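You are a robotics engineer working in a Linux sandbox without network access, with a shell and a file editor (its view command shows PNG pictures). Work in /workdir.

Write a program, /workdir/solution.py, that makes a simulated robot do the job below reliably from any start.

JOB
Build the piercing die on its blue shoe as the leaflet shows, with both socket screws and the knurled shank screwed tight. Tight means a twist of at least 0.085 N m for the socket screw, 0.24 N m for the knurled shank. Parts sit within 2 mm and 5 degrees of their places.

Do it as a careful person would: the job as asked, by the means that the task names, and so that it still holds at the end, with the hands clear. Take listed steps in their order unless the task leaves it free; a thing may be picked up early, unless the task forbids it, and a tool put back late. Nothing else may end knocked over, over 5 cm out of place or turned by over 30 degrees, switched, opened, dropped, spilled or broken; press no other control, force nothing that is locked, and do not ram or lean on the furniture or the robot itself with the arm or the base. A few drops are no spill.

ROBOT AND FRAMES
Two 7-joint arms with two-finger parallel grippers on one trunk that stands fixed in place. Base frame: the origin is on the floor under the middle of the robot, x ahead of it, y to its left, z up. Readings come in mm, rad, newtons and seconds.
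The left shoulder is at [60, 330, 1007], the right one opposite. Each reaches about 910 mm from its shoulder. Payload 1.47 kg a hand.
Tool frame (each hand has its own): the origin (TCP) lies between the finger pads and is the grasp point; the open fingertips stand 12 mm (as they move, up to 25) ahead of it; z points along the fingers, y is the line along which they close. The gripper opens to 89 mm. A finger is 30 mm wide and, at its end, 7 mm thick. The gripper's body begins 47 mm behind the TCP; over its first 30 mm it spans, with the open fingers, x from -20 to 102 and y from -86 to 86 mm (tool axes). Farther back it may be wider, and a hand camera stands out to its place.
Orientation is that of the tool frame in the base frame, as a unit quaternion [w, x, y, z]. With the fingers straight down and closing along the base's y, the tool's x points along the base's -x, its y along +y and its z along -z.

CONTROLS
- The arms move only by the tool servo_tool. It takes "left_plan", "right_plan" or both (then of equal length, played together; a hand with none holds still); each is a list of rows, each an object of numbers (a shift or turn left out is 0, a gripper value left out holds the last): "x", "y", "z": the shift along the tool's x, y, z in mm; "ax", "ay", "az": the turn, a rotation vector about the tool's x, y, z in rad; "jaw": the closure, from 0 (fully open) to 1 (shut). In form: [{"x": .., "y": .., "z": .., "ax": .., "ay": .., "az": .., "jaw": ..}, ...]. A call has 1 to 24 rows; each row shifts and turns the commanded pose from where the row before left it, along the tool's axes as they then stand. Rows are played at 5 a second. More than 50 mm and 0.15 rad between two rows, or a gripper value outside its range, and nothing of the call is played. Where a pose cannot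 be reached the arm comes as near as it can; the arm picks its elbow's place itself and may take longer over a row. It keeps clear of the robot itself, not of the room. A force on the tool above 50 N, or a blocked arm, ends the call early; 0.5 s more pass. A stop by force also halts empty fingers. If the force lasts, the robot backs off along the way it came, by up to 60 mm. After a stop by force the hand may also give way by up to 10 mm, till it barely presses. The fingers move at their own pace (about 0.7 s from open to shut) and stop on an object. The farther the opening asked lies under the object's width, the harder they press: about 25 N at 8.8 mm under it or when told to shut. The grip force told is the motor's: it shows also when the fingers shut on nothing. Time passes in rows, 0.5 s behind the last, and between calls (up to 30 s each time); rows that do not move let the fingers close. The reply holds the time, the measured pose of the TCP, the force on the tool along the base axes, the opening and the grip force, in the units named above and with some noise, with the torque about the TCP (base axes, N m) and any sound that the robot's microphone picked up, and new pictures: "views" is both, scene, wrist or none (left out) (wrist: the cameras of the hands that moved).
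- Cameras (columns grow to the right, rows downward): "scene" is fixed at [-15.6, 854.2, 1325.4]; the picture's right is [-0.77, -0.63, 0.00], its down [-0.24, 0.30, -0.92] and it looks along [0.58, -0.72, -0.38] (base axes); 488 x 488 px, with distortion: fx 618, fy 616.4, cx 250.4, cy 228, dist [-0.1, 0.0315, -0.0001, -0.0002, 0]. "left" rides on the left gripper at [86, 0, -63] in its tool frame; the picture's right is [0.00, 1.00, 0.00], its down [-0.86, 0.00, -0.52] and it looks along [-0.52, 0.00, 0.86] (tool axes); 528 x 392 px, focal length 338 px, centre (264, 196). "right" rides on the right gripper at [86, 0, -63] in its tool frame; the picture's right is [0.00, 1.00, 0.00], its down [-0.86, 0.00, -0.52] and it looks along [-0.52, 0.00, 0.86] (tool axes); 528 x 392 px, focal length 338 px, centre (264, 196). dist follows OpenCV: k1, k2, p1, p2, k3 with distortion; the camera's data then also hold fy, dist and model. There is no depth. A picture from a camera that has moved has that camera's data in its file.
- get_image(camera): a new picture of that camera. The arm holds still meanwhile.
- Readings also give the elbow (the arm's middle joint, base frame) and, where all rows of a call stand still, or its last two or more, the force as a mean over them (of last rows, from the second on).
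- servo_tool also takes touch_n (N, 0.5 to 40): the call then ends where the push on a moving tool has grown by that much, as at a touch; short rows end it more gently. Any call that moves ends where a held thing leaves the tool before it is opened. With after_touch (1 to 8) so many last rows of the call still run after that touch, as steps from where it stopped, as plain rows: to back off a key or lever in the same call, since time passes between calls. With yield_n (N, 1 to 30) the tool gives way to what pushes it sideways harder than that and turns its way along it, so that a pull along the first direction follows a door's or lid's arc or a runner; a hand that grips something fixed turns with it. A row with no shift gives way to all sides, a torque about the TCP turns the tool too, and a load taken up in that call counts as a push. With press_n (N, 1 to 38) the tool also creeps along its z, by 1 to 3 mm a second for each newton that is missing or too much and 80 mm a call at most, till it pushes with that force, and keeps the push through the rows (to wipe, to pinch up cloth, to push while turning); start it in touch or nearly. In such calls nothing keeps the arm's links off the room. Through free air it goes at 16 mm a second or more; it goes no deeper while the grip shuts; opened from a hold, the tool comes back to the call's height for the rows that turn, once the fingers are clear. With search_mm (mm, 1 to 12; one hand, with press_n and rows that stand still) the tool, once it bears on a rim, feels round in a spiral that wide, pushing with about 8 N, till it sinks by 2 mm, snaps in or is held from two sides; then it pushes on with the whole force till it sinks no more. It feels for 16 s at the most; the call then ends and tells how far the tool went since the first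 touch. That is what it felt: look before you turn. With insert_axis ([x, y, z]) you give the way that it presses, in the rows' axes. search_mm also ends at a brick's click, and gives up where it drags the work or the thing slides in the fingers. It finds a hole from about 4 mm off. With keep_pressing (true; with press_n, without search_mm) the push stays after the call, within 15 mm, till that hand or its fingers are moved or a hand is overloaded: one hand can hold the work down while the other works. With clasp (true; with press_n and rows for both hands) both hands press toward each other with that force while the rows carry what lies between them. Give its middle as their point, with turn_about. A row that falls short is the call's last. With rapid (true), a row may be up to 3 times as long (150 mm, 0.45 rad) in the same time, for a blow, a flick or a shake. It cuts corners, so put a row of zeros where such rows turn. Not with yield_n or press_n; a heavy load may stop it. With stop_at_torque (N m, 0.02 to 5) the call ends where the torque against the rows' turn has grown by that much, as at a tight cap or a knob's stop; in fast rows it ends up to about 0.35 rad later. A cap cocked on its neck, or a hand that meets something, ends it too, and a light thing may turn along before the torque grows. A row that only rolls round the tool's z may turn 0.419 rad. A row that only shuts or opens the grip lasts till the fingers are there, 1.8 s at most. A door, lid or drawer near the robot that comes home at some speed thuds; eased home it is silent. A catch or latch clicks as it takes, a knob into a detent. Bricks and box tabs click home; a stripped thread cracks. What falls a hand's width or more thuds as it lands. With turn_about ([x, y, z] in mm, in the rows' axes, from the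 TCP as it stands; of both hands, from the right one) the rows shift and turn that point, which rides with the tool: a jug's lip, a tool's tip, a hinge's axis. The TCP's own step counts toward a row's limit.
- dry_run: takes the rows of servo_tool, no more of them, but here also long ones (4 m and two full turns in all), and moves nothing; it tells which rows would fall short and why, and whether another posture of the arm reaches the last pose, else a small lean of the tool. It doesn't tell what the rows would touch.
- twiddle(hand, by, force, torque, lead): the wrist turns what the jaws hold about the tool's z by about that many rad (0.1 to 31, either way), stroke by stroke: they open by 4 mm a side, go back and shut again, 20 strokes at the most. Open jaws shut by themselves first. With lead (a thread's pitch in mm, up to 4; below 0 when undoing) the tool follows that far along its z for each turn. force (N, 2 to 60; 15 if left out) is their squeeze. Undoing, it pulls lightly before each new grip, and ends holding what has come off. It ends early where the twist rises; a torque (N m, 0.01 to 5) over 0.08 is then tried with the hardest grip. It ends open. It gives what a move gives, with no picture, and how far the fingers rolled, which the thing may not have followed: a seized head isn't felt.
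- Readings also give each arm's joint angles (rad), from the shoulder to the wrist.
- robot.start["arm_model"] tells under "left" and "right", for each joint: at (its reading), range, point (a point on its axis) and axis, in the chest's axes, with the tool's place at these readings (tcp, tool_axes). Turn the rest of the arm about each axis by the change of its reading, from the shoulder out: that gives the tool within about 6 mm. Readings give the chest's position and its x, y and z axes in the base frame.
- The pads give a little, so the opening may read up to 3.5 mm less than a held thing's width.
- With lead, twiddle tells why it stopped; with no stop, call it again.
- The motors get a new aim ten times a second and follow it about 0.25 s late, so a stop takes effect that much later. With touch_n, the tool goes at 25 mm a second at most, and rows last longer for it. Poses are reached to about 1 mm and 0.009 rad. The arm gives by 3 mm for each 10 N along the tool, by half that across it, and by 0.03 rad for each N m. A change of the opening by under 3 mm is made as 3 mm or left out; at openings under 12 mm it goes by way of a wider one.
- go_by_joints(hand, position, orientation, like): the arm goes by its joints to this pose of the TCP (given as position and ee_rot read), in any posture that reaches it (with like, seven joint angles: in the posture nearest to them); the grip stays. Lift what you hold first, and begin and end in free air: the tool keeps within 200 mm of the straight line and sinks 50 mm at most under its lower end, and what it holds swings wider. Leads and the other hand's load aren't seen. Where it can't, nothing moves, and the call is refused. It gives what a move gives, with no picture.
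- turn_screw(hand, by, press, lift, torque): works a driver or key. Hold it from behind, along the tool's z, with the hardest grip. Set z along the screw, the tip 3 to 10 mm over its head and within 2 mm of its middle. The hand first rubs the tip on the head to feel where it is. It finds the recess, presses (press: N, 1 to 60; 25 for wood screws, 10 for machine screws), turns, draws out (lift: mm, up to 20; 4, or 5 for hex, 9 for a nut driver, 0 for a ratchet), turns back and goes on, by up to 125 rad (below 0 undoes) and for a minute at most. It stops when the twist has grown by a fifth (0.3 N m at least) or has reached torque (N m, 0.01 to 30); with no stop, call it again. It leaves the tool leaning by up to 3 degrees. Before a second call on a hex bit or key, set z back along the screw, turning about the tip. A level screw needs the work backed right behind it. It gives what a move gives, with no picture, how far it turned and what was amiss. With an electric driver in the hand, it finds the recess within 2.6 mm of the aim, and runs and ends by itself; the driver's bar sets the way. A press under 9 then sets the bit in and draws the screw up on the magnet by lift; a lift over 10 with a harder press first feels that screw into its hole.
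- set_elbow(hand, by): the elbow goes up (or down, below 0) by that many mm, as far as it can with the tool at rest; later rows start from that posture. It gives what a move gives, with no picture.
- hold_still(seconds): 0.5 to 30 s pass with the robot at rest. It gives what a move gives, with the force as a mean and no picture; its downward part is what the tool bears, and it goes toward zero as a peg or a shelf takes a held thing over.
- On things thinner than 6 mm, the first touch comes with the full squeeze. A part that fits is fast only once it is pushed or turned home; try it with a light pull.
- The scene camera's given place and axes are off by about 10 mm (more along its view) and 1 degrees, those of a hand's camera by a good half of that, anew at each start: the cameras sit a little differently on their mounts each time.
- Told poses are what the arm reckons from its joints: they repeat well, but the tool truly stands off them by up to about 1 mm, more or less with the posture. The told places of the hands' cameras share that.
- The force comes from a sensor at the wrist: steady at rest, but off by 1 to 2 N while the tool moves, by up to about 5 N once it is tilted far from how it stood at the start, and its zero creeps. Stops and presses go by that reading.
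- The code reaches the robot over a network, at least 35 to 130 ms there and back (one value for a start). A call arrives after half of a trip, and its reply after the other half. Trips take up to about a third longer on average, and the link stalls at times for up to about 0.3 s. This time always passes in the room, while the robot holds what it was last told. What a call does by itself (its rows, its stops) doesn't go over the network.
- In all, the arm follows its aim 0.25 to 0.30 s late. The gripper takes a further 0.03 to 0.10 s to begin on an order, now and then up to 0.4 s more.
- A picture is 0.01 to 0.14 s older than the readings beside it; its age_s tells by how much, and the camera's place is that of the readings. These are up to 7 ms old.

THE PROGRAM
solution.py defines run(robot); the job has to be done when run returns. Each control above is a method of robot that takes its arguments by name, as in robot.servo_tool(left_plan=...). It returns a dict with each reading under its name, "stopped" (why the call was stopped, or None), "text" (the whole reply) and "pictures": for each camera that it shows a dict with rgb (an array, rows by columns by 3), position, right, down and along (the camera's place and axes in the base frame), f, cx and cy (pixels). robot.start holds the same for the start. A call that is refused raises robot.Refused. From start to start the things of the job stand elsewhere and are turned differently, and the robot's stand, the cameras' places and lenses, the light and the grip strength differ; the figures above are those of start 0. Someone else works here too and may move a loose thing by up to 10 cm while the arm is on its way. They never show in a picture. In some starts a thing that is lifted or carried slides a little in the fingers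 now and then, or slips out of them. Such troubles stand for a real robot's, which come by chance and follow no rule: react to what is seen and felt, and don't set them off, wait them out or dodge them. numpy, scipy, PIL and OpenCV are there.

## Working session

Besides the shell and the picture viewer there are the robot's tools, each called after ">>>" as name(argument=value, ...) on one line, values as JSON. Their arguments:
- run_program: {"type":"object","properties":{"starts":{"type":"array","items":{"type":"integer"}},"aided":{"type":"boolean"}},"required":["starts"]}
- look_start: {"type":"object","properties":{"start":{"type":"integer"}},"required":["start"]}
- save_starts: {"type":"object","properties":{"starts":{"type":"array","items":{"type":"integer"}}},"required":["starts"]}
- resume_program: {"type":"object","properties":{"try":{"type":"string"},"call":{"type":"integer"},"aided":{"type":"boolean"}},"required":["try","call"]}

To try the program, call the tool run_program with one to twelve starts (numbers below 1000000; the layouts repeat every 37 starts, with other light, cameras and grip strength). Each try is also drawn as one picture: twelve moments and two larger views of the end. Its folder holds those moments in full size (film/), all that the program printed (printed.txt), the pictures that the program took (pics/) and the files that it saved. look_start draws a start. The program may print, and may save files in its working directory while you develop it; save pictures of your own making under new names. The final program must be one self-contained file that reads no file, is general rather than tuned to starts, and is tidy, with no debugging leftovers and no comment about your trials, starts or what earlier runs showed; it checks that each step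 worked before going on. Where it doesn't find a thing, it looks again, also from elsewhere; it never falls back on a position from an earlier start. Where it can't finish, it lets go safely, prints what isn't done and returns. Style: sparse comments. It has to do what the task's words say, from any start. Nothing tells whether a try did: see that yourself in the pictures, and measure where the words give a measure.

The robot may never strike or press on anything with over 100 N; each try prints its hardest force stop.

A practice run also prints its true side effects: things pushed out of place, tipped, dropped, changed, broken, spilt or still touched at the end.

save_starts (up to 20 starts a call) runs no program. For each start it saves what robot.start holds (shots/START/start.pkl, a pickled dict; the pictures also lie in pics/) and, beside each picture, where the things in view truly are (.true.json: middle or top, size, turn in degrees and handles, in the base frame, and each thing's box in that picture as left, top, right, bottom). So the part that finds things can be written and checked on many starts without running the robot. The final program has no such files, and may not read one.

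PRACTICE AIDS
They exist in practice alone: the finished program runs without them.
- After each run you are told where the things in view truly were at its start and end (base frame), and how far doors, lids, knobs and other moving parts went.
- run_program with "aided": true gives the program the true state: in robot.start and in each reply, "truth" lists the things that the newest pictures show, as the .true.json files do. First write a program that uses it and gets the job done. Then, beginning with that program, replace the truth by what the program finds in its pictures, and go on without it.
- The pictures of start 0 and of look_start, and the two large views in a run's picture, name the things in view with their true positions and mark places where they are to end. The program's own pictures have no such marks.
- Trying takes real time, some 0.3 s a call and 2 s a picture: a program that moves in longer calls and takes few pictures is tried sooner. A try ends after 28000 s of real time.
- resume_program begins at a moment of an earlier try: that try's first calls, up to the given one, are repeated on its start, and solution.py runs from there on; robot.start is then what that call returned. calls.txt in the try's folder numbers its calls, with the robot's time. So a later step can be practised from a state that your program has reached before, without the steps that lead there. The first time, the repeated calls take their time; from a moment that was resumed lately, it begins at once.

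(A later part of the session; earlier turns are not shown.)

```bash
cd /workdir/runs; for s in 213 215; do echo == $s; grep -v -E "spot |guess" 030_start$s/log.txt | awk '$1>=12 && $1<=40' | cut -c1-330; done; grep -l "force" 028_start*/log.txt 029*/log.txt; grep -h -i "stop" 028_start*/log.txt | cut -c1-200 | sort | head -30
```

```text
== 213
  13    36 calibrate right [710.14 -50.32 739.54] 0.96 [-8.92  0.85  1.39 -0.    0.    0.01] 
  18    53 calibrate left [708.63 -49.05 738.52] 0.94 [-6.07  2.79  3.35 -0.01 -0.   -0.01] 
  18    53 layout 28 /workdir/runs/030_start213 
  18    53 tow backing plate 1 7.3 31 64 [ 749.28 -469.6   739.03] -113 
  20    77 hole [-0.79  1.24  0.  ] 0.78 #0
  22    82 hooked [ 0.07 -0.02 -3.41] [-2.8 -1.2  2.1] -0.5 
  23    85   * servo_tool stopped in row 10 (right hand): the force on the tool passed its limit at 50 N (the readings are from after the stop); the commanded pose is now the measured one 
  23    85 pulled False [18.57 46.96 -0.41] [-1.4 -0.4  5. ] 
  27    94 found backing plate [ 838.35 -209.68  754.61] [-0.09  0.03  1.  ] -106.4 T[[838,-210,757,-106,0]] 
  27    94 tow backing plate 1 10 25 63 [ 767.7  -428.9   739.03] -115 
  28   104 hole [0.09 0.03 0.  ] 0.72 #4
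  30   108 hooked [ 0.08 -0.11 -2.31] [-1.7 -1.   2.3] -0.5 
  31   114 pulled True [ 6.01 -4.69 -7.81] [-1.6 -2.6 19.5] 
  32   118 pulled True [-2.46  6.33  0.8 ] [0.5 1.5 3.8] 
  33   119 pulled True [-0.12  0.53  0.3 ] [-0.4  1.9  4.8] 
  37   128 found backing plate [ 764.42 -425.68  743.03] [0. 0. 1.] -111.2 T[[764,-425,744,-111,0]] 
  40   138 found rest [ 830.54 -206.42  745.53] [0. 0. 1.] -14.2 T[] 
  40   138 rest [ -2.91 -17.03   0.  ] -1 
  40   138 SAVE 40 0 T[[659,-348,765,-95,0],[719,-353,765,-95,0]] 
  40   138 plan dowel left 25 -15 0.0 11.0 11.0 
== 215
  13    36 calibrate right [710.03 -49.18 739.78] 0.97 [0.73 4.1  4.09 0.   0.   0.01] 
  18    52 calibrate left [709.4  -51.33 740.3 ] 0.94 [-0.12  4.24 -4.54  0.01  0.   -0.  ] 
  18    52 layout 30 /workdir/runs/030_start215 
  18    52 tow backing plate 1 9.2 31 51 [ 764.8  -456.98  740.04] -124 
  20    70 hole [-0.22  0.28  0.  ] 0.7 #0
  22    75 hooked [ 0.08  0.08 -3.22] [0.2 1.4 2.7] 0.1 
  23    78   * servo_tool stopped in row 9 (right hand): the force on the tool passed its limit at 50 N (the readings are from after the stop); the commanded pose is now the measured one 
  23    78 pulled False [ 9.95 49.25 -0.72] [0.6 2.  5.8] 
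  27    87 found backing plate [ 855.53 -223.79  756.13] [-0.04  0.02  1.  ] -106.7 T[[855,-225,757,-107,0]] 
  27    87 tow backing plate 1 9.7 22 50 [ 780.34 -415.26  740.04] -116 
  28    94 hole [-0.31 -0.7   0.  ] 0.77 #4
  30    99 hooked [ 0.68 -0.15 -3.23] [0.2 1.5 2.2] 0.1 
  31   104 pulled True [ 5.97  3.6  -8.53] [ 0.6  5.3 21.4] 
  32   108 pulled True [-5.88 -3.67 -0.8 ] [3.  1.5 3.2] 
  36   117 found backing plate [ 770.11 -416.8   744.04] [0. 0. 1.] -111.7 T[[770,-417,744,-112,0]] 
  39   126 found rest [ 845.94 -218.35  746.54] [0. 0. 1.] -15.4 T[] 
  39   126 rest [ -4.53 -14.25   0.  ] 0 
  39   126 SAVE 39 0 T[[672,-351,765,-88,0],[732,-350,765,-88,0]] 
  39   126 plan dowel left 25 -3 0.0 11.0 11.0 
028_start88/log.txt
  48   166   * servo_tool the left tool went since the first touch: [-3.0, 0.2, -1.6] | stopped in row 2 (left hand): it sank and bears again, or is held from two sides; the commanded pose is now the 
  79   229   * servo_tool stopped in row 4 (left hand): the held thing left the tool; the commanded pose is now the measured one 
  81   221   * servo_tool the left tool went since the first touch: [-1.2, 0.3, -5.3] | stopped in row 2 (left hand): it sank and bears again, or is held from two sides; the commanded pose is now the 
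  83   231   * servo_tool the left tool went since the first touch: [0.9, 0.4, -4.3] | stopped in row 2 (left hand): it sank and bears again, or is held from two sides; the commanded pose is now the m
  97   253   * servo_tool the right tool went since the first touch: [-0.4, 0.4, -4.7] | stopped in row 2 (right hand): it sank and bears again, or is held from two sides; the commanded pose is now th
 102   291   * servo_tool the left tool went since the first touch: [-2.6, 2.1, -4.6] | stopped in row 2 (left hand): it sank and bears again, or is held from two sides; the commanded pose is now the 
 107   296   * servo_tool the right tool went since the first touch: [-1.6, -0.3, -4.6] | stopped in row 2 (right hand): it sank and bears again, or is held from two sides; the commanded pose is now t
 261   674   * servo_tool the left tool went since the first touch: [0.5, 0.0, -13.7] | stopped in row 2 (left hand): it sank and bears again, or is held from two sides; the commanded pose is now the 
 284   708   * servo_tool stopped in row 11 (left hand): the force on the tool passed its limit at 50 N (the readings are from after the stop); the commanded pose is now the measured one 
 334   822   * servo_tool stopped in row 5 (right hand): the held thing left the tool; the commanded pose is now the measured one 
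 341   841   * servo_tool stopped in row 4 (right hand): the held thing left the tool; the commanded pose is now the measured one 
 359   899   * servo_tool stopped in row 2 (right hand): the force on the tool passed its limit at 57 N (the readings are from after the stop); the commanded pose is now the measured one 
 362   906   * servo_tool stopped in row 9 (right hand): the force on the tool passed its limit at 50 N (the readings are from after the stop); the commanded pose is now the measured one 
 365   912   * servo_tool stopped in row 10 (right hand): the force on the tool passed its limit at 50 N (the readings are from after the stop); the commanded pose is now the measured one 
 577  1478   * servo_tool stopped in row 10 (left hand): the force on the tool passed its limit at 65 N (the readings are from after the stop); the commanded pose is now the measured one 
 580  1484   * servo_tool stopped in row 10 (left hand): the force on the tool passed its limit at 66 N (the readings are from after the stop); the commanded pose is now the measured one 
 583  1489   * servo_tool stopped in row 10 (left hand): the force on the tool passed its limit at 64 N (the readings are from after the stop); the commanded pose is now the measured one 
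 584  1495   * servo_tool stopped in row 10 (left hand): the force on the tool passed its limit at 65 N (the readings are from after the stop); the commanded pose is now the measured one 
 587  1501   * servo_tool stopped in row 10 (left hand): the force on the tool passed its limit at 64 N (the readings are from after the stop); the commanded pose is now the measured one 
 590  1506   * servo_tool stopped in row 10 (left hand): the force on the tool passed its limit at 62 N (the readings are from after the stop); the commanded pose is now the measured one 
 591  1512   * servo_tool stopped in row 10 (left hand): the force on the tool passed its limit at 66 N (the readings are from after the stop); the commanded pose is now the measured one 
 594  1518   * servo_tool stopped in row 10 (left hand): the force on the tool passed its limit at 65 N (the readings are from after the stop); the commanded pose is now the measured one 
 686  1789   * servo_tool stopped in row 19 (left hand): the arm was blocked (hand on something outside); the commanded pose is now the measured one 
 689  1795   * servo_tool stopped in row 9 (left hand): the arm was blocked (hand on something outside); the commanded pose is now the measured one 
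 692  1801   * servo_tool stopped in row 9 (left hand): the arm was blocked (hand on something outside); the commanded pose is now the measured one 
 711  1866   * servo_tool stopped in row 19 (left hand): the arm was blocked (hand on something outside); the commanded pose is now the measured one 
 714  1872   * servo_tool stopped in row 9 (left hand): the arm was blocked (hand on something outside); the commanded pose is now the measured one 
 717  1879   * servo_tool stopped in row 9 (left hand): the arm was blocked (hand on something outside); the commanded pose is now the measured one 
```

```bash
cd /workdir/runs; for d in 02[4-9]*_start* 030*; do n=$(grep -c -E "passed its limit|was blocked" $d/log.txt 2>/dev/null); l=$(grep -m1 " layout " $d/log.txt 2>/dev/null| awk '{print $4}'); [ "$n" != "0" ] && echo $d layout $l stops $n: $(grep -E "passed its limit|was blocked" $d/log.txt 2>/dev/null| awk '{print $1}' | head -8 | tr '\n' ' '); done; cat ../dev/src/60_tow.py
```

```text
027_start72 layout 35 stops 1: 31
028_start88 layout 14 stops 18: 284 359 362 365 577 580 583 584
030_start212 layout 27 stops 1: 354
030_start213 layout 28 stops 3: 23 475 478
030_start214 layout 29 stops 1: 324
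030_start215 layout 30 stops 1: 23
030_start216 layout 31 stops 3: 206 211 539
030_start218 layout 33 stops 2: 236 378
030_start219 layout 34 stops 2: 307 357


# ---------------------------------------------------------------- the long plates

LONG_PLATES = ("punch plate", "backing plate")
HOLE, PLATE_END, BAR = 85.0, 105.0, 63.0


def hook_pose(point, heading):
    """The pose at which the shut fingertips' corner hangs in the pillar hole that opens at the point."""
    R = pointing(heading, 45)
    return point - UP * 6.4 - R @ [-15, 0, fingertip(0)], R


def underside(bar, u):
    """The height of a plate's underside at u along it, while the rest's outer bar is at `bar` along it."""
    return REST_HEIGHT * (PLATE_END - u) / (PLATE_END - bar) if bar > -PLATE_END else 0.0


class Towing(Hands):
    """The long plates lie beyond the reach of a grasp, so they are first drawn to the free bench beside the racks
    with a fingertip in a pillar hole. `end` is 1 for the outer hole and -1 for the inner one, which pushes."""

    def nearest_rest(self, p):
        return min((part for part in self.loose if part.kind == "rest"), key=lambda rest: distance(rest.p, p),
                   default=None)

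    def rest_under(self, plate):
        rest = self.nearest_rest(plate.p)
        raised = plate.middle[2] - plate.shape.height / 2 > self.z + 2.5
        return rest if rest and raised and (abs((rest.p - plate.p) @ plate.R)[:2] < [175, 45]).all() else None

    def bar(self, plate):
        """Where along the plate the outer bar of its rest is."""
        rest = self.rest_under(plate)
        return BAR + (rest.p - plate.p)[:2] @ unit(plate.R[:2, 0]) if rest else -2 * PLATE_END

    def trails(self, plate, end):
        """Yields paths of the hole, each with the plate's directions along it for two ways of trailing."""
        side = np.sign(plate.R[1, 0])
        s = np.arange(0, 430 if end > 0 else 150, 10.0)
        shapes = (product((-45, -28, -14, 0, 10, 20, 32), (50, 110, 170, 230), (0, 30, 60)) if end > 0
                  else product((-8, 0, 8), [999], [0]))
        for veer, run, bend in shapes:
            angles = np.radians(plate.yaw + side * ((bend + veer) * np.clip((s - run) / 90, 0, 1) - veer))
            steps = 10 * np.stack([np.cos(angles), np.sin(angles), 0 * s], 1)
            path = plate.at(HOLE * end, 0, 0) * [1, 1, 0] + np.cumsum(steps, 0) - steps[0]
            along = [np.tile(unit(plate.R[:, 0] * [1, 1, 0]), (2, 1))]
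            for step in steps[1:]:
                along.append(unit(along[-1] * [[130], [190]] + end * step))
            yield path, np.array(along)

    def best_drag(self, arm, plate, source, end):
        """The margin, the poses of the hook and the plate's last pose for the best way to drag it."""
        rest = self.rest_under(plate)
        relief, points = Relief(self.things(source, rest), self.z), self.cloud(source)
        outline = rectangle(210, 46, 0, 3, 8)[:, :3]
        first_bar, back, options = self.bar(plate), max(BACK + 10, plate.cloud()[:, 0].max() + 12), []
        for path, along in self.trails(plate, end):
            middles = path[:, None] - end * HOLE * along
            rim = (middles[:, :, None] + along[:, :, None] * outline[:, :1]
                   + np.cross(UP, along)[:, :, None] * outline[:, 1:2])
            room = np.min([relief.room(rim), back - rim[..., 0], 610 - abs(rim[..., 1] - self.shoe.p[1])], (0, 2, 3))
            # Where the plate starts in a tight spot, it only must not get into a tighter one.
            tight = np.logical_and.accumulate((room < 6) & (room > room[0] - 3))
            room = np.minimum.accumulate(np.maximum(room, np.maximum(10 - 5 * np.arange(len(path)), 4 * tight)))
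            bars = first_bar - np.cumsum([0, *(np.diff(middles[:, 0], axis=0) * along[1:, 0]).sum(1)])
            for n in range(3, len(path), 3 if end > 0 else 2):
                may_stop = bars[n] < -135 if end > 0 else bars[n] > -88 and abs(bars[n]) > 12
                if room[n] > 1 and not tight[n] and may_stop:
                    last = plate.moved(middles[n].mean(0) + UP * self.z, spin(bearing(along[n].sum(0))))
                    if end < 0:
                        last.p[2] += underside(min(bars[n], 0), 0)
                        last.R = last.R @ rot([0, (bars[n] < 0) * REST_HEIGHT / (PLATE_END - bars[n]), 0])
                    margin = min(room[n], 10)
                    if end > 0:
                        margin = min(margin, self.ease(last, points, [arm]))
                    bonus = min(room[n], 25) / 8 - n / 12 - 1.5 * np.linalg.norm(unit(path[1] - path[0]) - along[0, 0])
                    options.append((margin, bonus, path[:n + 1], bars[:n + 1], last))
        best = (-np.inf, -np.inf, None, None)
        for margin, bonus, path, bars, last in sorted(options, key=lambda option: -option[0] - option[1])[:24]:
            if margin + bonus <= best[0] + best[1] or best[0] > 9:
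                break
            # The hook tips the plate off the bar before it would tip by itself.
            tipped = np.clip(((38 if end > 0 else -10) - bars) / 25, 0, 1)
            heights = [REST_HEIGHT + share * (underside(min(bar, 13), HOLE * end) - REST_HEIGHT)
                       for bar, share in zip(bars, tipped)]
            holes = path + UP * (self.z + plate.shape.height + np.array(heights))[:, None]
            holes[0] = plate.at(HOLE * end, 0, plate.shape.height)
            ways = [[hook_pose(hole, arm.radial(holes[0]) + aside) for hole in holes] for aside in range(-60, 61, 12)]
            hand, poses = max(((min(self.merit(arm, *pose, 0, points) for pose in way[::3] + way[-1:]), way)
                               for way in ways), key=lambda option: option[0])
            margin = min(margin, hand)
            if end < 0 and margin > 0 and margin + bonus > best[0] + best[1]:
                margin = min(margin, self.best_drag(arm, last, source, 1)[0])
            if margin + bonus > best[0] + best[1]:
                best = (margin, bonus, poses, last)
        return best[0], best[2], best[3]

    def pull(self, arm, poses, on_rest, zero):
        """Draws the hooked plate along. A hard push at first tips it over the bar, so that the rest stays behind."""
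        poses = [(np.array([*p[:2], arm.p[2]]), R) for p, R in poses]
        for force, step, part in ((20 if on_rest else 5, 4, poses[1:8]), (5, 10.5, poses[8:])):
            for first in range(0, len(part), 16):
                stretch = [(np.array([*p[:2], arm.p[2]]), R) for p, R in part[first:first + 16]]
                done = arm.press(force + zero, *[{}] * (3 * (step == 4)), *stretch, step=step)
                log("pulled", done, arm.pose()[0] - stretch[-1][0], arm.read("ft_force"))
                if not done:
                    return

    def tow(self, plate):
        """Drags a plate once toward where it can be grasped. Returns where to look for it, or None if it can't."""
        arm, rest = self.nearer_arm(plate.p), self.rest_under(plate)
        outward = plate if plate.R[1, 0] * arm.sign > 0 else plate.moved(R=plate.R @ spin(180))
        end, (margin, poses, last) = 1, self.best_drag(arm, outward, plate, 1)
        if margin < 7:
            other = (outward, -1) if rest else (outward.moved(R=outward.R @ spin(180)), 1)
            drag = self.best_drag(arm, other[0], plate, other[1])
            if drag[0] > margin + 1:
                (outward, end), (margin, poses, last) = other, drag
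        if margin < 0:
            return None
        log("tow", plate.kind, end, round(margin, 1), len(poses), round(heading_of(poses[0][1])), last.p, round(last.yaw))
        p, R = poses[0]
        self.travel(arm, p + UP * 55, R, OPEN, look=True)
        view, seen = arm.view(), outward
        for reaches in ((9, 6, 4), (3, 2, 1.5, 1.5)):
            seen = fit(seen, [view], FLAT, reaches, self.things(plate))
        shift = seen.at(HOLE * end, 0, 0) - outward.at(HOLE * end, 0, 0)
        log("hole", shift, round(seen.score, 2), view, seen)
        if seen.score < 0.5:
            return plate.middle
        arm.go(0, {}, {}, (p + shift + UP * 13, R), step=20, settle=2)
        zero = arm.read("ft_force")[2]
        arm.follow((p + shift - UP * 5, R), step=3, touch_n=4, free=False)
        log("hooked", arm.pose()[0] - p - shift, arm.read("ft_force"), zero)
        near = plate.middle
        if arm.pose()[0][2] < p[2] + 3.5:
            shift = arm.pose()[0] - p
            poses = [(q + shift, R) for q, _ in poses]
            if end > 0:
                self.pull(arm, poses, bool(rest), zero)
            else:
                arm.follow(*poses[1:], touch_n=20, free=False)
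            near = last.middle + level(arm.p - poses[-1][0])
        arm.rise(35, step=8)
        return near

    def bring_within_reach(self, kind):
        plate, stuck = self.locate(kind), False
        for _ in range(7):
            if self.ease(plate, self.cloud(plate)) > 1.5:
                return plate
            before, rest = plate, self.rest_under(plate)
            self.astray += [home for home in self.homes if rest and self.nearest_rest(home.p) is rest]
            near = None if stuck and not rest else self.tow(plate)
            plate = self.find_anew(plate, self.slide(plate) if near is None else near)
            stuck = not stuck and distance(plate.p, before.p) < 5
            if rest and plate.p[2] > self.z + 2.5:
                # The rest still bears the plate, so it cannot be far from the plate's middle.
                leeway = 60 if plate.lean < 2 else 165
                along = (rest.p - plate.p) @ plate.R[:, 0]
                rest.p = rest.p + level(plate.R[:, 0]) * (np.clip(along, -leeway, leeway) - along)
        raise Trouble(f"the {kind} cannot be brought within reach")

    def put_back(self, home):
        """Looks whether a rest came along with its plate, and if so carries it back."""
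        for _ in range(3):
            rest = self.nearest_rest(home.p)
            try:
                rest = self.find_anew(rest)
            except Trouble:
                self.loose.append(rest)
                raise
            log("rest", rest.p - home.p, round(wrap(rest.yaw - home.yaw, 180)))
            if distance(rest.p, home.p) < 40 and abs(wrap(rest.yaw - home.yaw, 180)) < 22:
                return
            places = [Place(home.moved(home.p + [dx, dy, 0], home.R @ spin(turn)), (0, 180), self.z, 0, 4)
                      for dx, dy, turn in product((0, -20), (0, -15, 15), (0, -10, 10))]
            plan = self.plan(rest, places[:1]) or self.plan(rest, places)
            if not plan:
                rest.p += level(self.slide(rest, [level(place.part.p - rest.p) for place in places]) - rest.middle)
            elif self.take(plan[0], rest, *plan[1:3], sure=True):
                self.set_down(plan[0], plan[3])
                self.loose.append(plan[0].dropped)
                plan[0].dropped = None
        raise Trouble("a plate's rest is out of place")

    def tidy_rests(self):
        for home in dict.fromkeys(self.astray):
            rest = self.nearest_rest(home.p)
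            if all(self.rest_under(part) is not rest for part in self.loose if part.kind in LONG_PLATES):
                try:
                    self.put_back(home)
                    self.astray = [other for other in self.astray if other is not home]
                except Trouble as trouble:
                    log("TROUBLE", trouble)
```

```bash
cd /workdir/dev; diff src_v9/60_tow.py src/60_tow.py; diff src_v9/30_arm.py src/30_arm.py; diff src_v9/40_bench.py src/40_bench.py;  diff src_v9/10_geom.py src/10_geom.py; cat src/10_geom.py
```

```text
30c30
<         self.homes, self.astray = [], []
---
>         self.homes, self.astray, self.shoved = [], [], []
33c33
<         self.vain, self.phantoms = [], []
---
>         self.vain, self.phantoms, self.slides = [], [], []
"""Builds the piercing die. Lengths are in mm, angles in rad unless a name says degrees."""
import math
from collections import namedtuple
from itertools import product

import cv2
import numpy as np
from scipy.ndimage import maximum_filter1d
from scipy.spatial.transform import Rotation

UP = np.array([0.0, 0.0, 1.0])


class Trouble(Exception):
    """A step did not work out."""


def rot(vector):
    return Rotation.from_rotvec(vector).as_matrix()


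def rotvec(matrix):
    return Rotation.from_matrix(matrix).as_rotvec()


def spin(degrees):
    return rot([0, 0, math.radians(degrees)])


def pointing(heading, tilt):
    """Fingers tilted from straight down toward the heading (degrees), the camera on that side."""
    return spin(heading) @ np.diag([1.0, -1.0, -1.0]) @ rot([0, math.radians(tilt), 0])


def aligned(axis, toward):
    """A frame with its z along the axis and its x as near to `toward` as can be."""
    y = unit(np.cross(axis, toward))
    return np.stack([np.cross(y, axis), y, axis], 1)


def bearing(vector):
    return math.degrees(math.atan2(vector[1], vector[0]))


def wrap(degrees, period=360):
    return (degrees + period / 2) % period - period / 2


def unit(vector):
    return vector / (np.linalg.norm(vector, axis=-1, keepdims=True) + 1e-12)


def distance(a, b):
    return float(np.linalg.norm(np.subtract(a, b)))


def level(vector):
    return vector * np.array([1.0, 1.0, 0.0])


def circle(x, y, z, radius, step=1.2):
    a = np.linspace(0, 2 * np.pi, max(16, int(2 * np.pi * radius / step)), endpoint=False)
    return np.stack([x + radius * np.cos(a), y + radius * np.sin(a), z + 0 * a,
                     -np.sin(a), np.cos(a), 0 * a], 1)


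def segment(a, b, step=3.0):
    a, b = np.array(a, float), np.array(b, float)
    t = np.linspace(0, 1, max(3, int(np.linalg.norm(b - a) / step)))[:, None]
    return np.hstack([a + (b - a) * t, np.tile(unit(b - a), (len(t), 1))])


def rectangle(length, width, z, cut, step=3.0, y=0.0):
    a, b = length / 2, width / 2
    cut = min(cut, b / 2)
    return np.vstack([segment([cut - a, y + s * b, z], [a - cut, y + s * b, z], step) for s in (-1, 1)]
                     + [segment([s * a, y + cut - b, z], [s * a, y + b - cut, z], step) for s in (-1, 1)])


class Shape:
    """Tubes (radius, z0, z1), slabs (length, width, z0, z1 and maybe y) and rims (x, y, z, radius).

    Edges are rows of a point and its tangent; the origin is the middle of the underside.
    """

    def __init__(self, tubes=(), slabs=(), rims=()):
        self.tubes, self.slabs, self.rims = list(tubes), [(*slab, 0)[:5] for slab in slabs], list(rims)
        self.height = max([t[2] for t in self.tubes] + [s[3] for s in self.slabs])
        self.radius = max([t[0] for t in self.tubes] + [math.hypot(*s[:2]) / 2 for s in self.slabs])
        self.body = max(self.tubes, key=lambda tube: tube[2] - tube[1], default=None)
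        cloud = []
        for radius, z0, z1 in self.tubes:
            cloud += [circle(0, 0, z, radius, 6)[:, :3] for z in np.linspace(z0, z1, int((z1 - z0) / 8) + 2)]
        for length, width, z0, z1, y0 in self.slabs:
            x, y = np.meshgrid(np.linspace(-length / 2, length / 2, int(length / 7) + 2),
                               np.linspace(-width / 2, width / 2, int(width / 7) + 2))
            cloud += [np.stack([x.ravel(), y0 + y.ravel(), np.full(x.size, z1)], 1),
                      *(rectangle(length, width, z, 0, 6, y0)[:, :3] for z in (z0, (z0 + z1) / 2))]
        self.cloud = np.vstack(cloud)

    def contains(self, points, grow):
        x, y, z = np.moveaxis(points, -1, 0)
        hit = np.zeros(x.shape, bool)
        for radius, z0, z1 in self.tubes:
            hit |= (np.hypot(x, y) < max(radius + grow, 0.75 * radius)) & (z > z0 - grow) & (z < z1 + grow)
        for length, width, z0, z1, y0 in self.slabs:
            hit |= (abs(x) < length / 2 + grow) & (abs(y - y0) < width / 2 + grow) & (z > z0 - grow) & (z < z1 + grow)
        return hit

    def top_edges(self):
        edges = [circle(*rim) for rim in self.rims if rim[2] > self.height - 2]
        edges += [rectangle(s[0], s[1], s[3], 6, 1.5, s[4]) for s in self.slabs if s[3] == self.height]
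        return np.vstack(edges)

    def edges(self, eye):
        edges = [circle(*rim) for rim in self.rims]
        for radius, z0, z1 in self.tubes:
            far = math.hypot(eye[0], eye[1])
            if far > 1.3 * radius and z1 - z0 > 8:
                for side in (-1, 1):
                    a = math.atan2(eye[1], eye[0]) + side * math.acos(radius / far)
                    x, y = radius * math.cos(a), radius * math.sin(a)
                    edges.append(segment([x, y, z0 + 2], [x, y, z1 - 2]))
        for length, width, z0, z1, y0 in self.slabs:
            low = rectangle(length, width, z0, 7, 6, y0)
            outward = np.where(abs(low[:, 3:4]) > 0.5, [0, 1, 0], [1, 0, 0]) * np.sign(low[:, :3] - [0, y0, 0])
            facing = (unit(eye - low[:, :3]) * outward).sum(1) > 0.15
            edges += [rectangle(length, width, z1 - 0.5, 7, 3, y0), low[facing]]
        return np.vstack(edges)


def mirrored(z, *holes):
    return [(s * x, s * y, z, radius) for x, y, radius in holes for s in (-1, 1)]


def round_rims(*rims):
    return [(0, 0, z, radius) for radius, z in rims]


SHAPES = {
    "shoe": Shape(slabs=[(230, 100, 0, 22)],
                  rims=mirrored(21, (85, 0, 9.12), (19, 0, 5.45), (46, 12, 4.08), (46, -12, 2.87))),
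    "rack": Shape(slabs=[(135, 100, 0, 22)]),
    "rest": Shape(slabs=[(40, 136, 0, 4), (40, 12, 4, 13, -62), (40, 12, 4, 13, 62)]),
    "die block": Shape(slabs=[(116, 48, 0, 15)], rims=mirrored(14.2, (19, 0, 8.2), (46, 12, 4.2), (46, -12, 3.0))),
    "stripper": Shape(slabs=[(116, 48, 0, 12)], rims=mirrored(11.2, (19, 0, 5.3), (46, 12, 4.2), (46, -12, 3.0))),
    "punch plate": Shape(slabs=[(210, 46, 0, 10)], rims=mirrored(9.5, (85, 0, 9.5), (19, 0, 7.5)) + [(0, 0, 9.5, 4.2)]),
    "backing plate": Shape(slabs=[(210, 46, 0, 8)], rims=mirrored(7.5, (85, 0, 9.5)) + [(0, 0, 7.5, 5.0)]),
    "dowel": Shape([(4, 0, 45)], rims=round_rims((3.3, 45), (4, 44), (4, 1))),
    "pillar": Shape([(9, 0, 100)], rims=round_rims((8, 100), (9, 98.5), (9, 1))),
    "bush": Shape([(8, 0, 15)], rims=round_rims((7.2, 15), (5.1, 15), (8, 14.2), (8, 0.8))),
    "spring": Shape([(13.2, 0, 50)], rims=round_rims((13.1, 49), (10.2, 49.5))),
    "screw": Shape([(2.5, 0, 30), (5, 30, 38)], rims=round_rims((4.8, 38), (3, 38), (2.5, 0.5))),
    "punch": Shape([(5, 0, 33), (7, 33, 38)], rims=round_rims((6.9, 38), (5, 0.5))),
    "shank": Shape([(4, 0, 15), (16.5, 15, 28), (12.5, 28, 64)],
                   rims=round_rims((11.3, 64), (12.5, 62.5), (16.2, 28), (16.2, 15), (3.8, 0))),
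    "key": Shape([(2.5, 0, 96)], [(58, 16, 96, 112)]),
    "tube": Shape([(6, 0, 30)], rims=round_rims((6, 30), (3.6, 30))),
}
# How the axis of a part with a head or a collar rises when it lies on its side, in degrees.
SLOPES = {"screw": 4.8, "punch": 3.5, "shank": -6.3}


class Part:
    """A thing of the job and where it is believed to be."""

    def __init__(self, kind, p, R=np.eye(3)):
        self.kind, self.shape = kind, SHAPES[kind]
        self.p, self.R = np.array(p, float), np.array(R)
        self.score = 0.0
        self.turns = 0.0

    def at(self, *local):
        return self.p + self.R @ np.array(local, float)

    def moved(self, p=None, R=None):
        return Part(self.kind, self.p if p is None else p, self.R if R is None else R)

    def flipped(self):
        return self.moved(self.top, self.R * [1, -1, -1])

    def settled(self, floor):
        """The part as it would stand or lie on a level floor."""
        if not self.lying:
            return self.moved([*self.middle[:2], floor], spin(self.yaw))
        axis = spin(bearing(self.axis)) @ unit(np.array([1, 0, math.tan(math.radians(SLOPES.get(self.kind, 0)))]))
        part = self.moved(self.middle - axis * self.shape.height / 2, aligned(axis, -UP))
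        part.p[2] += floor - part.cloud()[:, 2].min()
        return part

    @property
    def axis(self):
        return self.R[:, 2]

    @property
    def top(self):
        return self.at(0, 0, self.shape.height)

    @property
    def middle(self):
        return self.at(0, 0, self.shape.height / 2)

    @property
    def yaw(self):
        return bearing(self.R[:, 0])

    @property
    def lean(self):
        return math.degrees(math.acos(min(1.0, max(-1.0, self.R[2, 2]))))

    @property
    def lying(self):
        return self.lean > 30 and not self.shape.slabs

    def cloud(self):
        return self.shape.cloud @ self.R.T + self.p

    def contains(self, points, grow=0.0):
        return self.shape.contains((points - self.p) @ self.R, grow)


class Relief:
    """The height of the tallest part over each spot of the bench, with the parts widened by a margin."""

    def __init__(self, parts, floor, margin=0):
        self.floor = floor
        self.grid = np.full((340, 780), floor, np.float32)
        for cloud in sorted((part.cloud() for part in parts), key=lambda cloud: cloud[:, 2].max()):
            hull = cv2.convexHull(np.stack(self.cells(cloud)[::-1], 1).astype(np.int32))
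            cv2.fillConvexPoly(self.grid, hull, float(cloud[:, 2].max()))
        if margin:
            self.grid = cv2.dilate(self.grid, cv2.getStructuringElement(cv2.MORPH_ELLIPSE, (margin | 1,) * 2))
        bare = (self.grid < floor + 1).astype(np.uint8)
        outside, inside = (np.minimum(cv2.distanceTransform(mask, cv2.DIST_L2, 5), 500) for mask in (bare, 1 - bare))
        self.gaps = np.where(bare, 2 * outside - 1, 1 - 2 * inside)

    @staticmethod
    def cells(points):
        return (np.clip(np.round((points[..., 0] - 380) / 2).astype(int), 0, 339),
                np.clip(np.round((points[..., 1] + 780) / 2).astype(int), 0, 779))

    def height(self, points):
        return self.grid[self.cells(points)]

    def room(self, points):
        """The level distance to the nearest part; below zero within one."""
        return self.gaps[self.cells(points)]


def fingertip(width):
    """How far the fingertips stand ahead of the TCP."""
    return 25 - 13.3 * (max(width, 0) / 89) ** 2.6


def hand_boxes(width):
    """Centres and half sizes of boxes round the hand, in the tool frame; fingers come first."""
    tip, half = fingertip(width), width / 2
    boxes = []
    for x, y0, y1, z0, z1 in ((15.3, half, half + 7.5, tip - 42, tip),
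                              (9, half + 7, half + 14, tip - 45, tip - 8),
                              (13, max(half - 10, 0), half + 24, tip - 58, tip - 42),
                              (10, 20, max(half + 44, 54), tip - 100, tip - 56)):
        boxes += [(-x, x, y0, y1, z0, z1), (-x, x, -y1, -y0, z0, z1)]
    boxes += [(-20, 20, -51, 51, -77, -47), (-28, 28, -51, 51, -100, -77), (-37, 37, -47, 47, -150, -100),
              (-58, -30, -19, 19, -128, -82), (72, 114, -24, 24, -106, -58), (30, 80, -8, 8, -128, -85),
              (-44, 44, -44, 44, -290, -150)]
    boxes = np.array(boxes, float)
    return (boxes[:, 1::2] + boxes[:, ::2]) / 2, (boxes[:, 1::2] - boxes[:, ::2]) / 2


CORNERS = np.array([[x, y, z] for x in (-1, 1) for y in (-1, 1) for z in (-1, 1)], float)
```

```bash
cd /workdir/dev; cat show.py; cat brief.py; ls ../runs/030_start213; sed -n 20,26p ../runs/030_start213/calls.txt | cut -c1-700; grep -v -E "spot |guess" ../runs/027_start72/log.txt | awk '$1>=18 && $1<=45' | cut -c1-230
```

```text
from core import *
R=recs(sys.argv[1]); idx=eval(sys.argv[2]) if sys.argv[2]!='all' else range(len(R))
cols=int(sys.argv[3]); hw=int(sys.argv[4]); hh=int(sys.argv[5]); sc=int(sys.argv[6])
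mont([draw(R[i][1],R[i][2],sc,((R[i][2][0].middle if R[i][2] else R[i][1].tcp),hw,hh),others=R[i][2]) for i in idx],cols,'/workdir/pics/a.png',1,[f'{i} {R[i][0]}' for i in idx])
import sys,re
# one line per step: only what departs from a plain first-shot success
for run in sys.argv[1:]:
    print('==',run); out=[]
    for l in open(f'/workdir/runs/{run}/log.txt'):
        m=re.match(r'\s*(\d+)\s+(\d+) (.*)',l)
        if not m: out.append(l.rstrip()[:150]); continue
        t=re.sub(r'T\[.*|#\d+','',m[3]).strip(); n=[float(x) for x in re.findall(r'-?\d+\.?\d*',t)]; w=t.split()[0] if t else ''
        if w=='plan': k=' '.join(t.split()[1:3]); out.append(f'\n{m[1]} {k}'+(' LOW '+t if len(n)>1 and min(n[-2:])<3 or 'none' in t else ''))
        elif w=='dab' and 'False' in t: out.append('d')
        elif w=='search': out.append('S[%.1f %.1f %.1f]'%tuple(n[:3]))
        elif w=='inhand' and (abs(n[2])>2 or abs(n[3])>2 or n[4]<0.5): out.append('H[%.1f %.1f° %.2f]'%tuple(n[2:5]))
        elif w=='die' and (max(map(abs,n[:3]))>1.5 or n[4]<0.5): out.append('D[%.1f %.1f %.1f %.2f]'%(*n[:3],n[4]))
        elif w=='pressed' and n[2]>1.2: out.append('P%.1f'%n[2])
        elif w=='wiggled': out.append('W%.1f'%n[2])
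        elif w=='pinched': out.append('p')
        elif w=="socket": out.append("s%.2f"%n[3]+(" z%.1f"%n[2] if abs(n[2])>2 else ""))
        elif w=='strokes': out.append('\n  '+t)
        elif w=='stroke': out.append('%d%s'%(n[4],'T' if 'True' in t else '') if 'True' in t else '.')
        elif w in('TROUBLE','slide','vain','found','rest','refused','tow','end') or w=='pulled' and 'False' in t: out.append('|'+re.sub(r' +',' ',t)[:90]+'|')
        elif w=='*' and re.search('limit|blocked|left the tool|reach|thud|sound',t): out.append('<'+re.sub(r'.*stopped in','',t)[:70]+'>')
    print(' '.join(out))
calls.txt
film
film.png
log.txt
pics
printed.txt
rec.pkl
saves.pkl
solution.py
20 77.0 s servo_tool
21 79.9 s servo_tool
22 81.9 s servo_tool
23 84.7 s servo_tool
24 86.5 s servo_tool
25 90.8 s servo_tool
26 92.5 s servo_tool
  18    58 calibrate left [710.   -49.53 739.57] 0.94 [-5.35 -3.77  1.31 -0.    0.01 -0.  ] 
  18    58 layout 35 /workdir/runs/027_start72 
  18    58 tow backing plate -1 10 4 15 [ 850.06 -240.5   752.62] -87 
  20    86 hole [0.48 0.79 0.  ] 0.7 #0
  22    91 hooked [ 0.37 -0.04 -3.81] [-0.1  0.3  3.1] 0.7 
  27   101 found backing plate [ 851.87 -237.22  755.59] [-0.08  0.    1.  ] -86.2 T[] 
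  27   101 tow backing plate 1 9.7 34 25 [ 763.18 -509.43  739.62] -125 
  28   108 hole [-0.73 -0.36  0.  ] 0.78 #4
  30   113 hooked [ 0.64 -0.47 -2.74] [0.6 0.3 3.7] 0.8 
  31   118   * servo_tool stopped in row 24 (right hand): the force on the tool passed its limit at 50 N (the readings are from after the stop); the commanded pose is now the measured one 
  31   118 pulled False [ 4.92  9.85 -8.34] [-1.1 -1.6  3.1] 
  38   136 found backing plate [ 853.72 -299.03  755.76] [ 0.03 -0.11  0.99] -80.8 T[] 
  38   136 tow backing plate 1 8.0 31 -4 [ 747.07 -549.35  739.62] -123 
  39   142 hole [-0.44  0.5   0.  ] 0.78 #11
  41   146 hooked [ 0.79 -0.61 -3.24] [-0.6  0.2  3.2] 0.7 
  42   152 pulled True [ 9.75 14.09  0.16] [ 2.5 12.8 21.5] 
  43   156 pulled True [ -9.89 -11.79   0.9 ] [1.5 1.1 3.3] 
  44   158 pulled True [ 0.88  0.32 -0.3 ] [2.5 0.8 4.6] 
```

```bash
cd /workdir/runs; f(){ echo "== $1 $2-$3"; grep -v -E "spot |guess|socket|track" 030_start$1/log.txt | awk -v a=$2 -v b=$3 '$1>=a && $1<=b' | cut -c1-200; }; f 213 465 490; f 216 198 220; f 216 530 545; f 218 228 242; f 218 370 384; f 219 348 362
```

```text
== 213 465-490
 466  1199 found punch [ 669.69 -349.56  756.07] [-0.39  0.56  0.73] 114.9 T[[670,-349,756,-176,45],[671,-271,765,-93,0]] 
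 466  1199 plan punch right 36 125 1.0 9.9 8.0 
 468  1207 seen punch [-0.06  0.39  0.  ] -0.03 score 0.63 #155
 471  1212 shut 14.0 19.7 [0.1 0.9 3.1] [ 0.58 -0.05  0.95] 
 472  1214 FETCHED punch T[[670,-350,780,-171,44],[671,-271,765,-93,0]] 
 473  1217 untwist right [-0.12  0.41  0.16  1.49 -0.19  1.18 -2.09] -> [ 1.59  0.96 -1.37  2.14  0.02  0.05  1.55] 
 475  1225   * servo_tool stopped in row 12 (right hand): the force on the tool passed its limit at 54 N (the readings are from after the stop); the commanded pose is now the measured one 
 476  1228 untwist right [ 1.58  1.04 -1.35  2.15  0.18 -0.03  1.51] -> [ 1.59  0.96 -1.37  2.14  0.02  0.05  1.55] 
 478  1232   * servo_tool stopped in row 12 (right hand): the force on the tool passed its limit at 56 N (the readings are from after the stop); the commanded pose is now the measured one 
 479  1234 untwist right [ 1.59  1.04 -1.36  2.15  0.19 -0.03  1.51] -> [ 1.59  0.96 -1.37  2.14  0.02  0.05  1.55] 
 483  1242 DROP row punch channel [ 699.94 -181.77  773.26] 150 
 486  1251 found punch [ 687.9  -173.51  757.82] [ 0.49 -0.34 -0.8 ] 139.1 T[[689,-174,756,17,45],[671,-271,765,-93,0]] 
 486  1251 plan punch none 
 486  1251 plan punch none 
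 486  1251 plan punch none 
 486  1251 slide punch right [-81.63 -37.91   0.  ] 6.5 -53 14 
 488  1265 level [ 0.73 -0.19 -2.39] -26.93 
 489  1268 slid [-81.37 -37.99  -1.99] [-0.6 -0.5  0.5] 0.5 6.0 
== 216 198-220
 201   500 untwist right [-0.27  0.36  0.47  1.93 -0.57  0.36  0.54] -> [ 0.08  0.18 -0.    2.32  0.   -0.14 -0.  ] 
 204   504 found screw [ 764.35 -276.51  743.52] [-0.92 -0.38  0.08] -157.3 T[[764,-276,744,-52,86],[693,-299,765,-95,0]] 
 204   504 plan screw none 
 204   504 plan screw right 30 23 3.0 2.1 11.0 
 205   511 seen screw [-0.12  0.15  0.  ] 0.09 score 0.68 #63
 206   512   * servo_tool stopped in row 2 (right hand): the force on the tool passed its limit at 54 N (the readings are from after the stop); the commanded pose is now the measured one 
 206   512 vain [ 8.81  4.59 70.88] 
 209   518 found screw [ 764.11 -275.55  743.52] [-0.93 -0.37  0.08] -158.5 T[[764,-276,744,-52,86],[694,-299,765,-95,0]] 
 209   518 plan screw none 
 209   518 plan screw none 
 209   518 plan screw right 36 37 1.88 3.8 11.0 
 210   525 seen screw [ 0.06 -0.26  0.  ] -0.16 score 0.64 #67
 211   526   * servo_tool stopped in row 3 (right hand): the force on the tool passed its limit at 53 N (the readings are from after the stop); the commanded pose is now the measured one 
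 211   526 vain [ 7.85 -2.21 63.95] 
 214   533 found screw [ 764.59 -276.87  743.52] [-0.92 -0.38  0.08] -157.3 T[[764,-276,744,-52,86],[694,-298,765,-95,0]] 
 214   533 plan screw none 
 214   533 plan screw none 
 214   533 plan screw right 45 38 1.88 2.2 11.0 
 215   540 seen screw [-0.31  0.38  0.  ] 0.09 score 0.69 #71
 216   541 vain [ 8.26 -1.66 59.83] 
 219   548 found screw [ 764.28 -275.92  743.52] [-0.92 -0.38  0.08] -157.6 T[[764,-276,744,-52,86],[694,-298,765,-95,0]] 
 219   548 slide screw right [ -97.68 -126.73   -0.  ] 3.25 20 43 
== 216 530-545
 530  1271 shut 13.6 27.7 [0.4 0.1 0.8] [-0.2  -0.41 -0.34] 
 531  1272 FETCHED punch T[[643,-400,783,-57,1],[640,-248,765,-95,0]] 
 534  1280 DROP row punch rack [ 646.19 -247.55  794.73] 9 
 537  1288 found punch [ 689.25 -227.13  765.19] [-0.41  0.91  0.03] 42.6 T[[690,-226,768,21,87],[640,-248,765,-95,0]] 
 537  1288 plan punch none 
 537  1288 plan punch none 
 537  1288 plan punch none 
 537  1288 slide punch left [-65.15 146.14   0.  ] 6.5 -67 53 
 539  1310   * servo_tool stopped in row 23 (left hand): the arm was blocked (hand on something outside); the commanded pose is now the measured one 
 540  1312 untwist left [ 0.48  0.91  0.3   1.3  -0.39 -0.03 -0.41] -> [ 0.54  0.85  0.26  1.33  0.01  0.06 -0.73] 
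 543  1318 level [ 0.74 -0.35  0.52] -1.78 
 544  1324 slid [-63.96 145.25   0.82] [ 1.3 -0.8  1. ] 0.9 7.1 
== 218 228-242
 232   596 found screw [784.3  -84.01 743.86] [ 0.72 -0.69  0.08] -43.5 T[[784,-83,744,-137,86],[711,-332,765,-101,0]] 
 232   596 plan screw none 
 232   596 plan screw none 
 232   596 plan screw none 
 232   596 slide screw left [19.18  5.68  0.  ] 3.25 -43 38 
 235   610 level [ 1.   -0.19 -1.52] -3.93 
 236   612   * servo_tool stopped in row 6 (left hand): the force on the tool passed its limit at 50 N (the readings are from after the stop); the commanded pose is now the measured one 
 236   612 slid [19.5   5.71 -4.42] [-0.6 -1.3  2.5] 0.6 3.6 
 241   626 untwist right [-0.    0.65  0.55  1.53 -0.7   0.53  0.55] -> [ 0.33  0.39  0.    2.    0.   -0.04 -0.  ] 
== 218 370-384
 370   928 down [ 0.95  0.14 -1.05] [-0.3  0.6  3.2] 
 373   932 sits T[[710,35,787,-121,0],[710,-135,787,-104,0]] #123
 373   932 INSTALLED spring T[[710,35,787,-121,0],[710,-135,787,-104,0]] 
 373   932 SAVE 373 10 T[[722,-4,780,-13,0],[698,-96,780,-84,0]] 
 373   932 tow punch plate 1 10 28 0 [797.1  318.85 739.78] 113 
 375   939 hole [-0.32 -0.1   0.  ] 0.84 #124
 377   944 hooked [ 0.47  0.84 -3.76] [-0.1  0.8  2.6] 0.8 
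 378   947   * servo_tool stopped in row 11 (left hand): the force on the tool passed its limit at 50 N (the readings are from after the stop); the commanded pose is now the measured one 
 378   947 pulled False [  8.75 -52.69   0.84] [-0.3 -0.1  7.1] 
 382   955 found punch plate [855.35  97.7  757.8 ] [-0.02  0.    1.  ] -98.2 T[[855,98,758,-98,0]] 
 382   955 tow punch plate 1 10 25 2 [797.47 295.13 739.78] 116 
 383   962 hole [-0.28  0.11  0.  ] 0.85 #128
== 219 348-362
 348   885 found punch [ 745.5  -205.36  745.71] [ 0.85 -0.53  0.06] -31.7 T[[746,-207,746,-126,87],[676,-291,765,-91,0]] 
 348   885 plan punch none 
 348   885 plan punch none 
 348   885 plan punch none 
 348   885 slide punch right [-17.01  10.52   0.  ] 0 15 50 
 351   899 slid [-12.83  10.37  -0.28] [ 1.5 -2.5  8.7] 0.0 0.0 
 355   906 found punch [ 733.77 -195.03  745.71] [ 0.84 -0.53  0.06] -32.3 T[[734,-197,746,-125,87],[676,-291,765,-91,0]] 
 355   906 plan punch none 
 355   906 plan punch none 
 355   906 plan punch none 
 355   906 slide punch right [-16.9   10.69   0.  ] 0 45 50 
 357   917   * servo_tool stopped in row 3 (right hand): the force on the tool passed its limit at 53 N (the readings are from after the stop); the commanded pose is now the measured one 
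 357   917 slid [ 8.15  4.46 62.12] [-1.4  0.2  4.8] 45.3 0.0 
 361   925 found punch [ 733.67 -195.19  745.71] [ 0.84 -0.53  0.06] -32.4 T[[734,-197,746,-125,87],[677,-291,765,-91,0]] 
 361   925 plan punch none 
 361   925 plan punch none 
 361   925 plan punch none 
 361   925 slide punch right [10.7 16.9  0. ] 0 -60 8 
```

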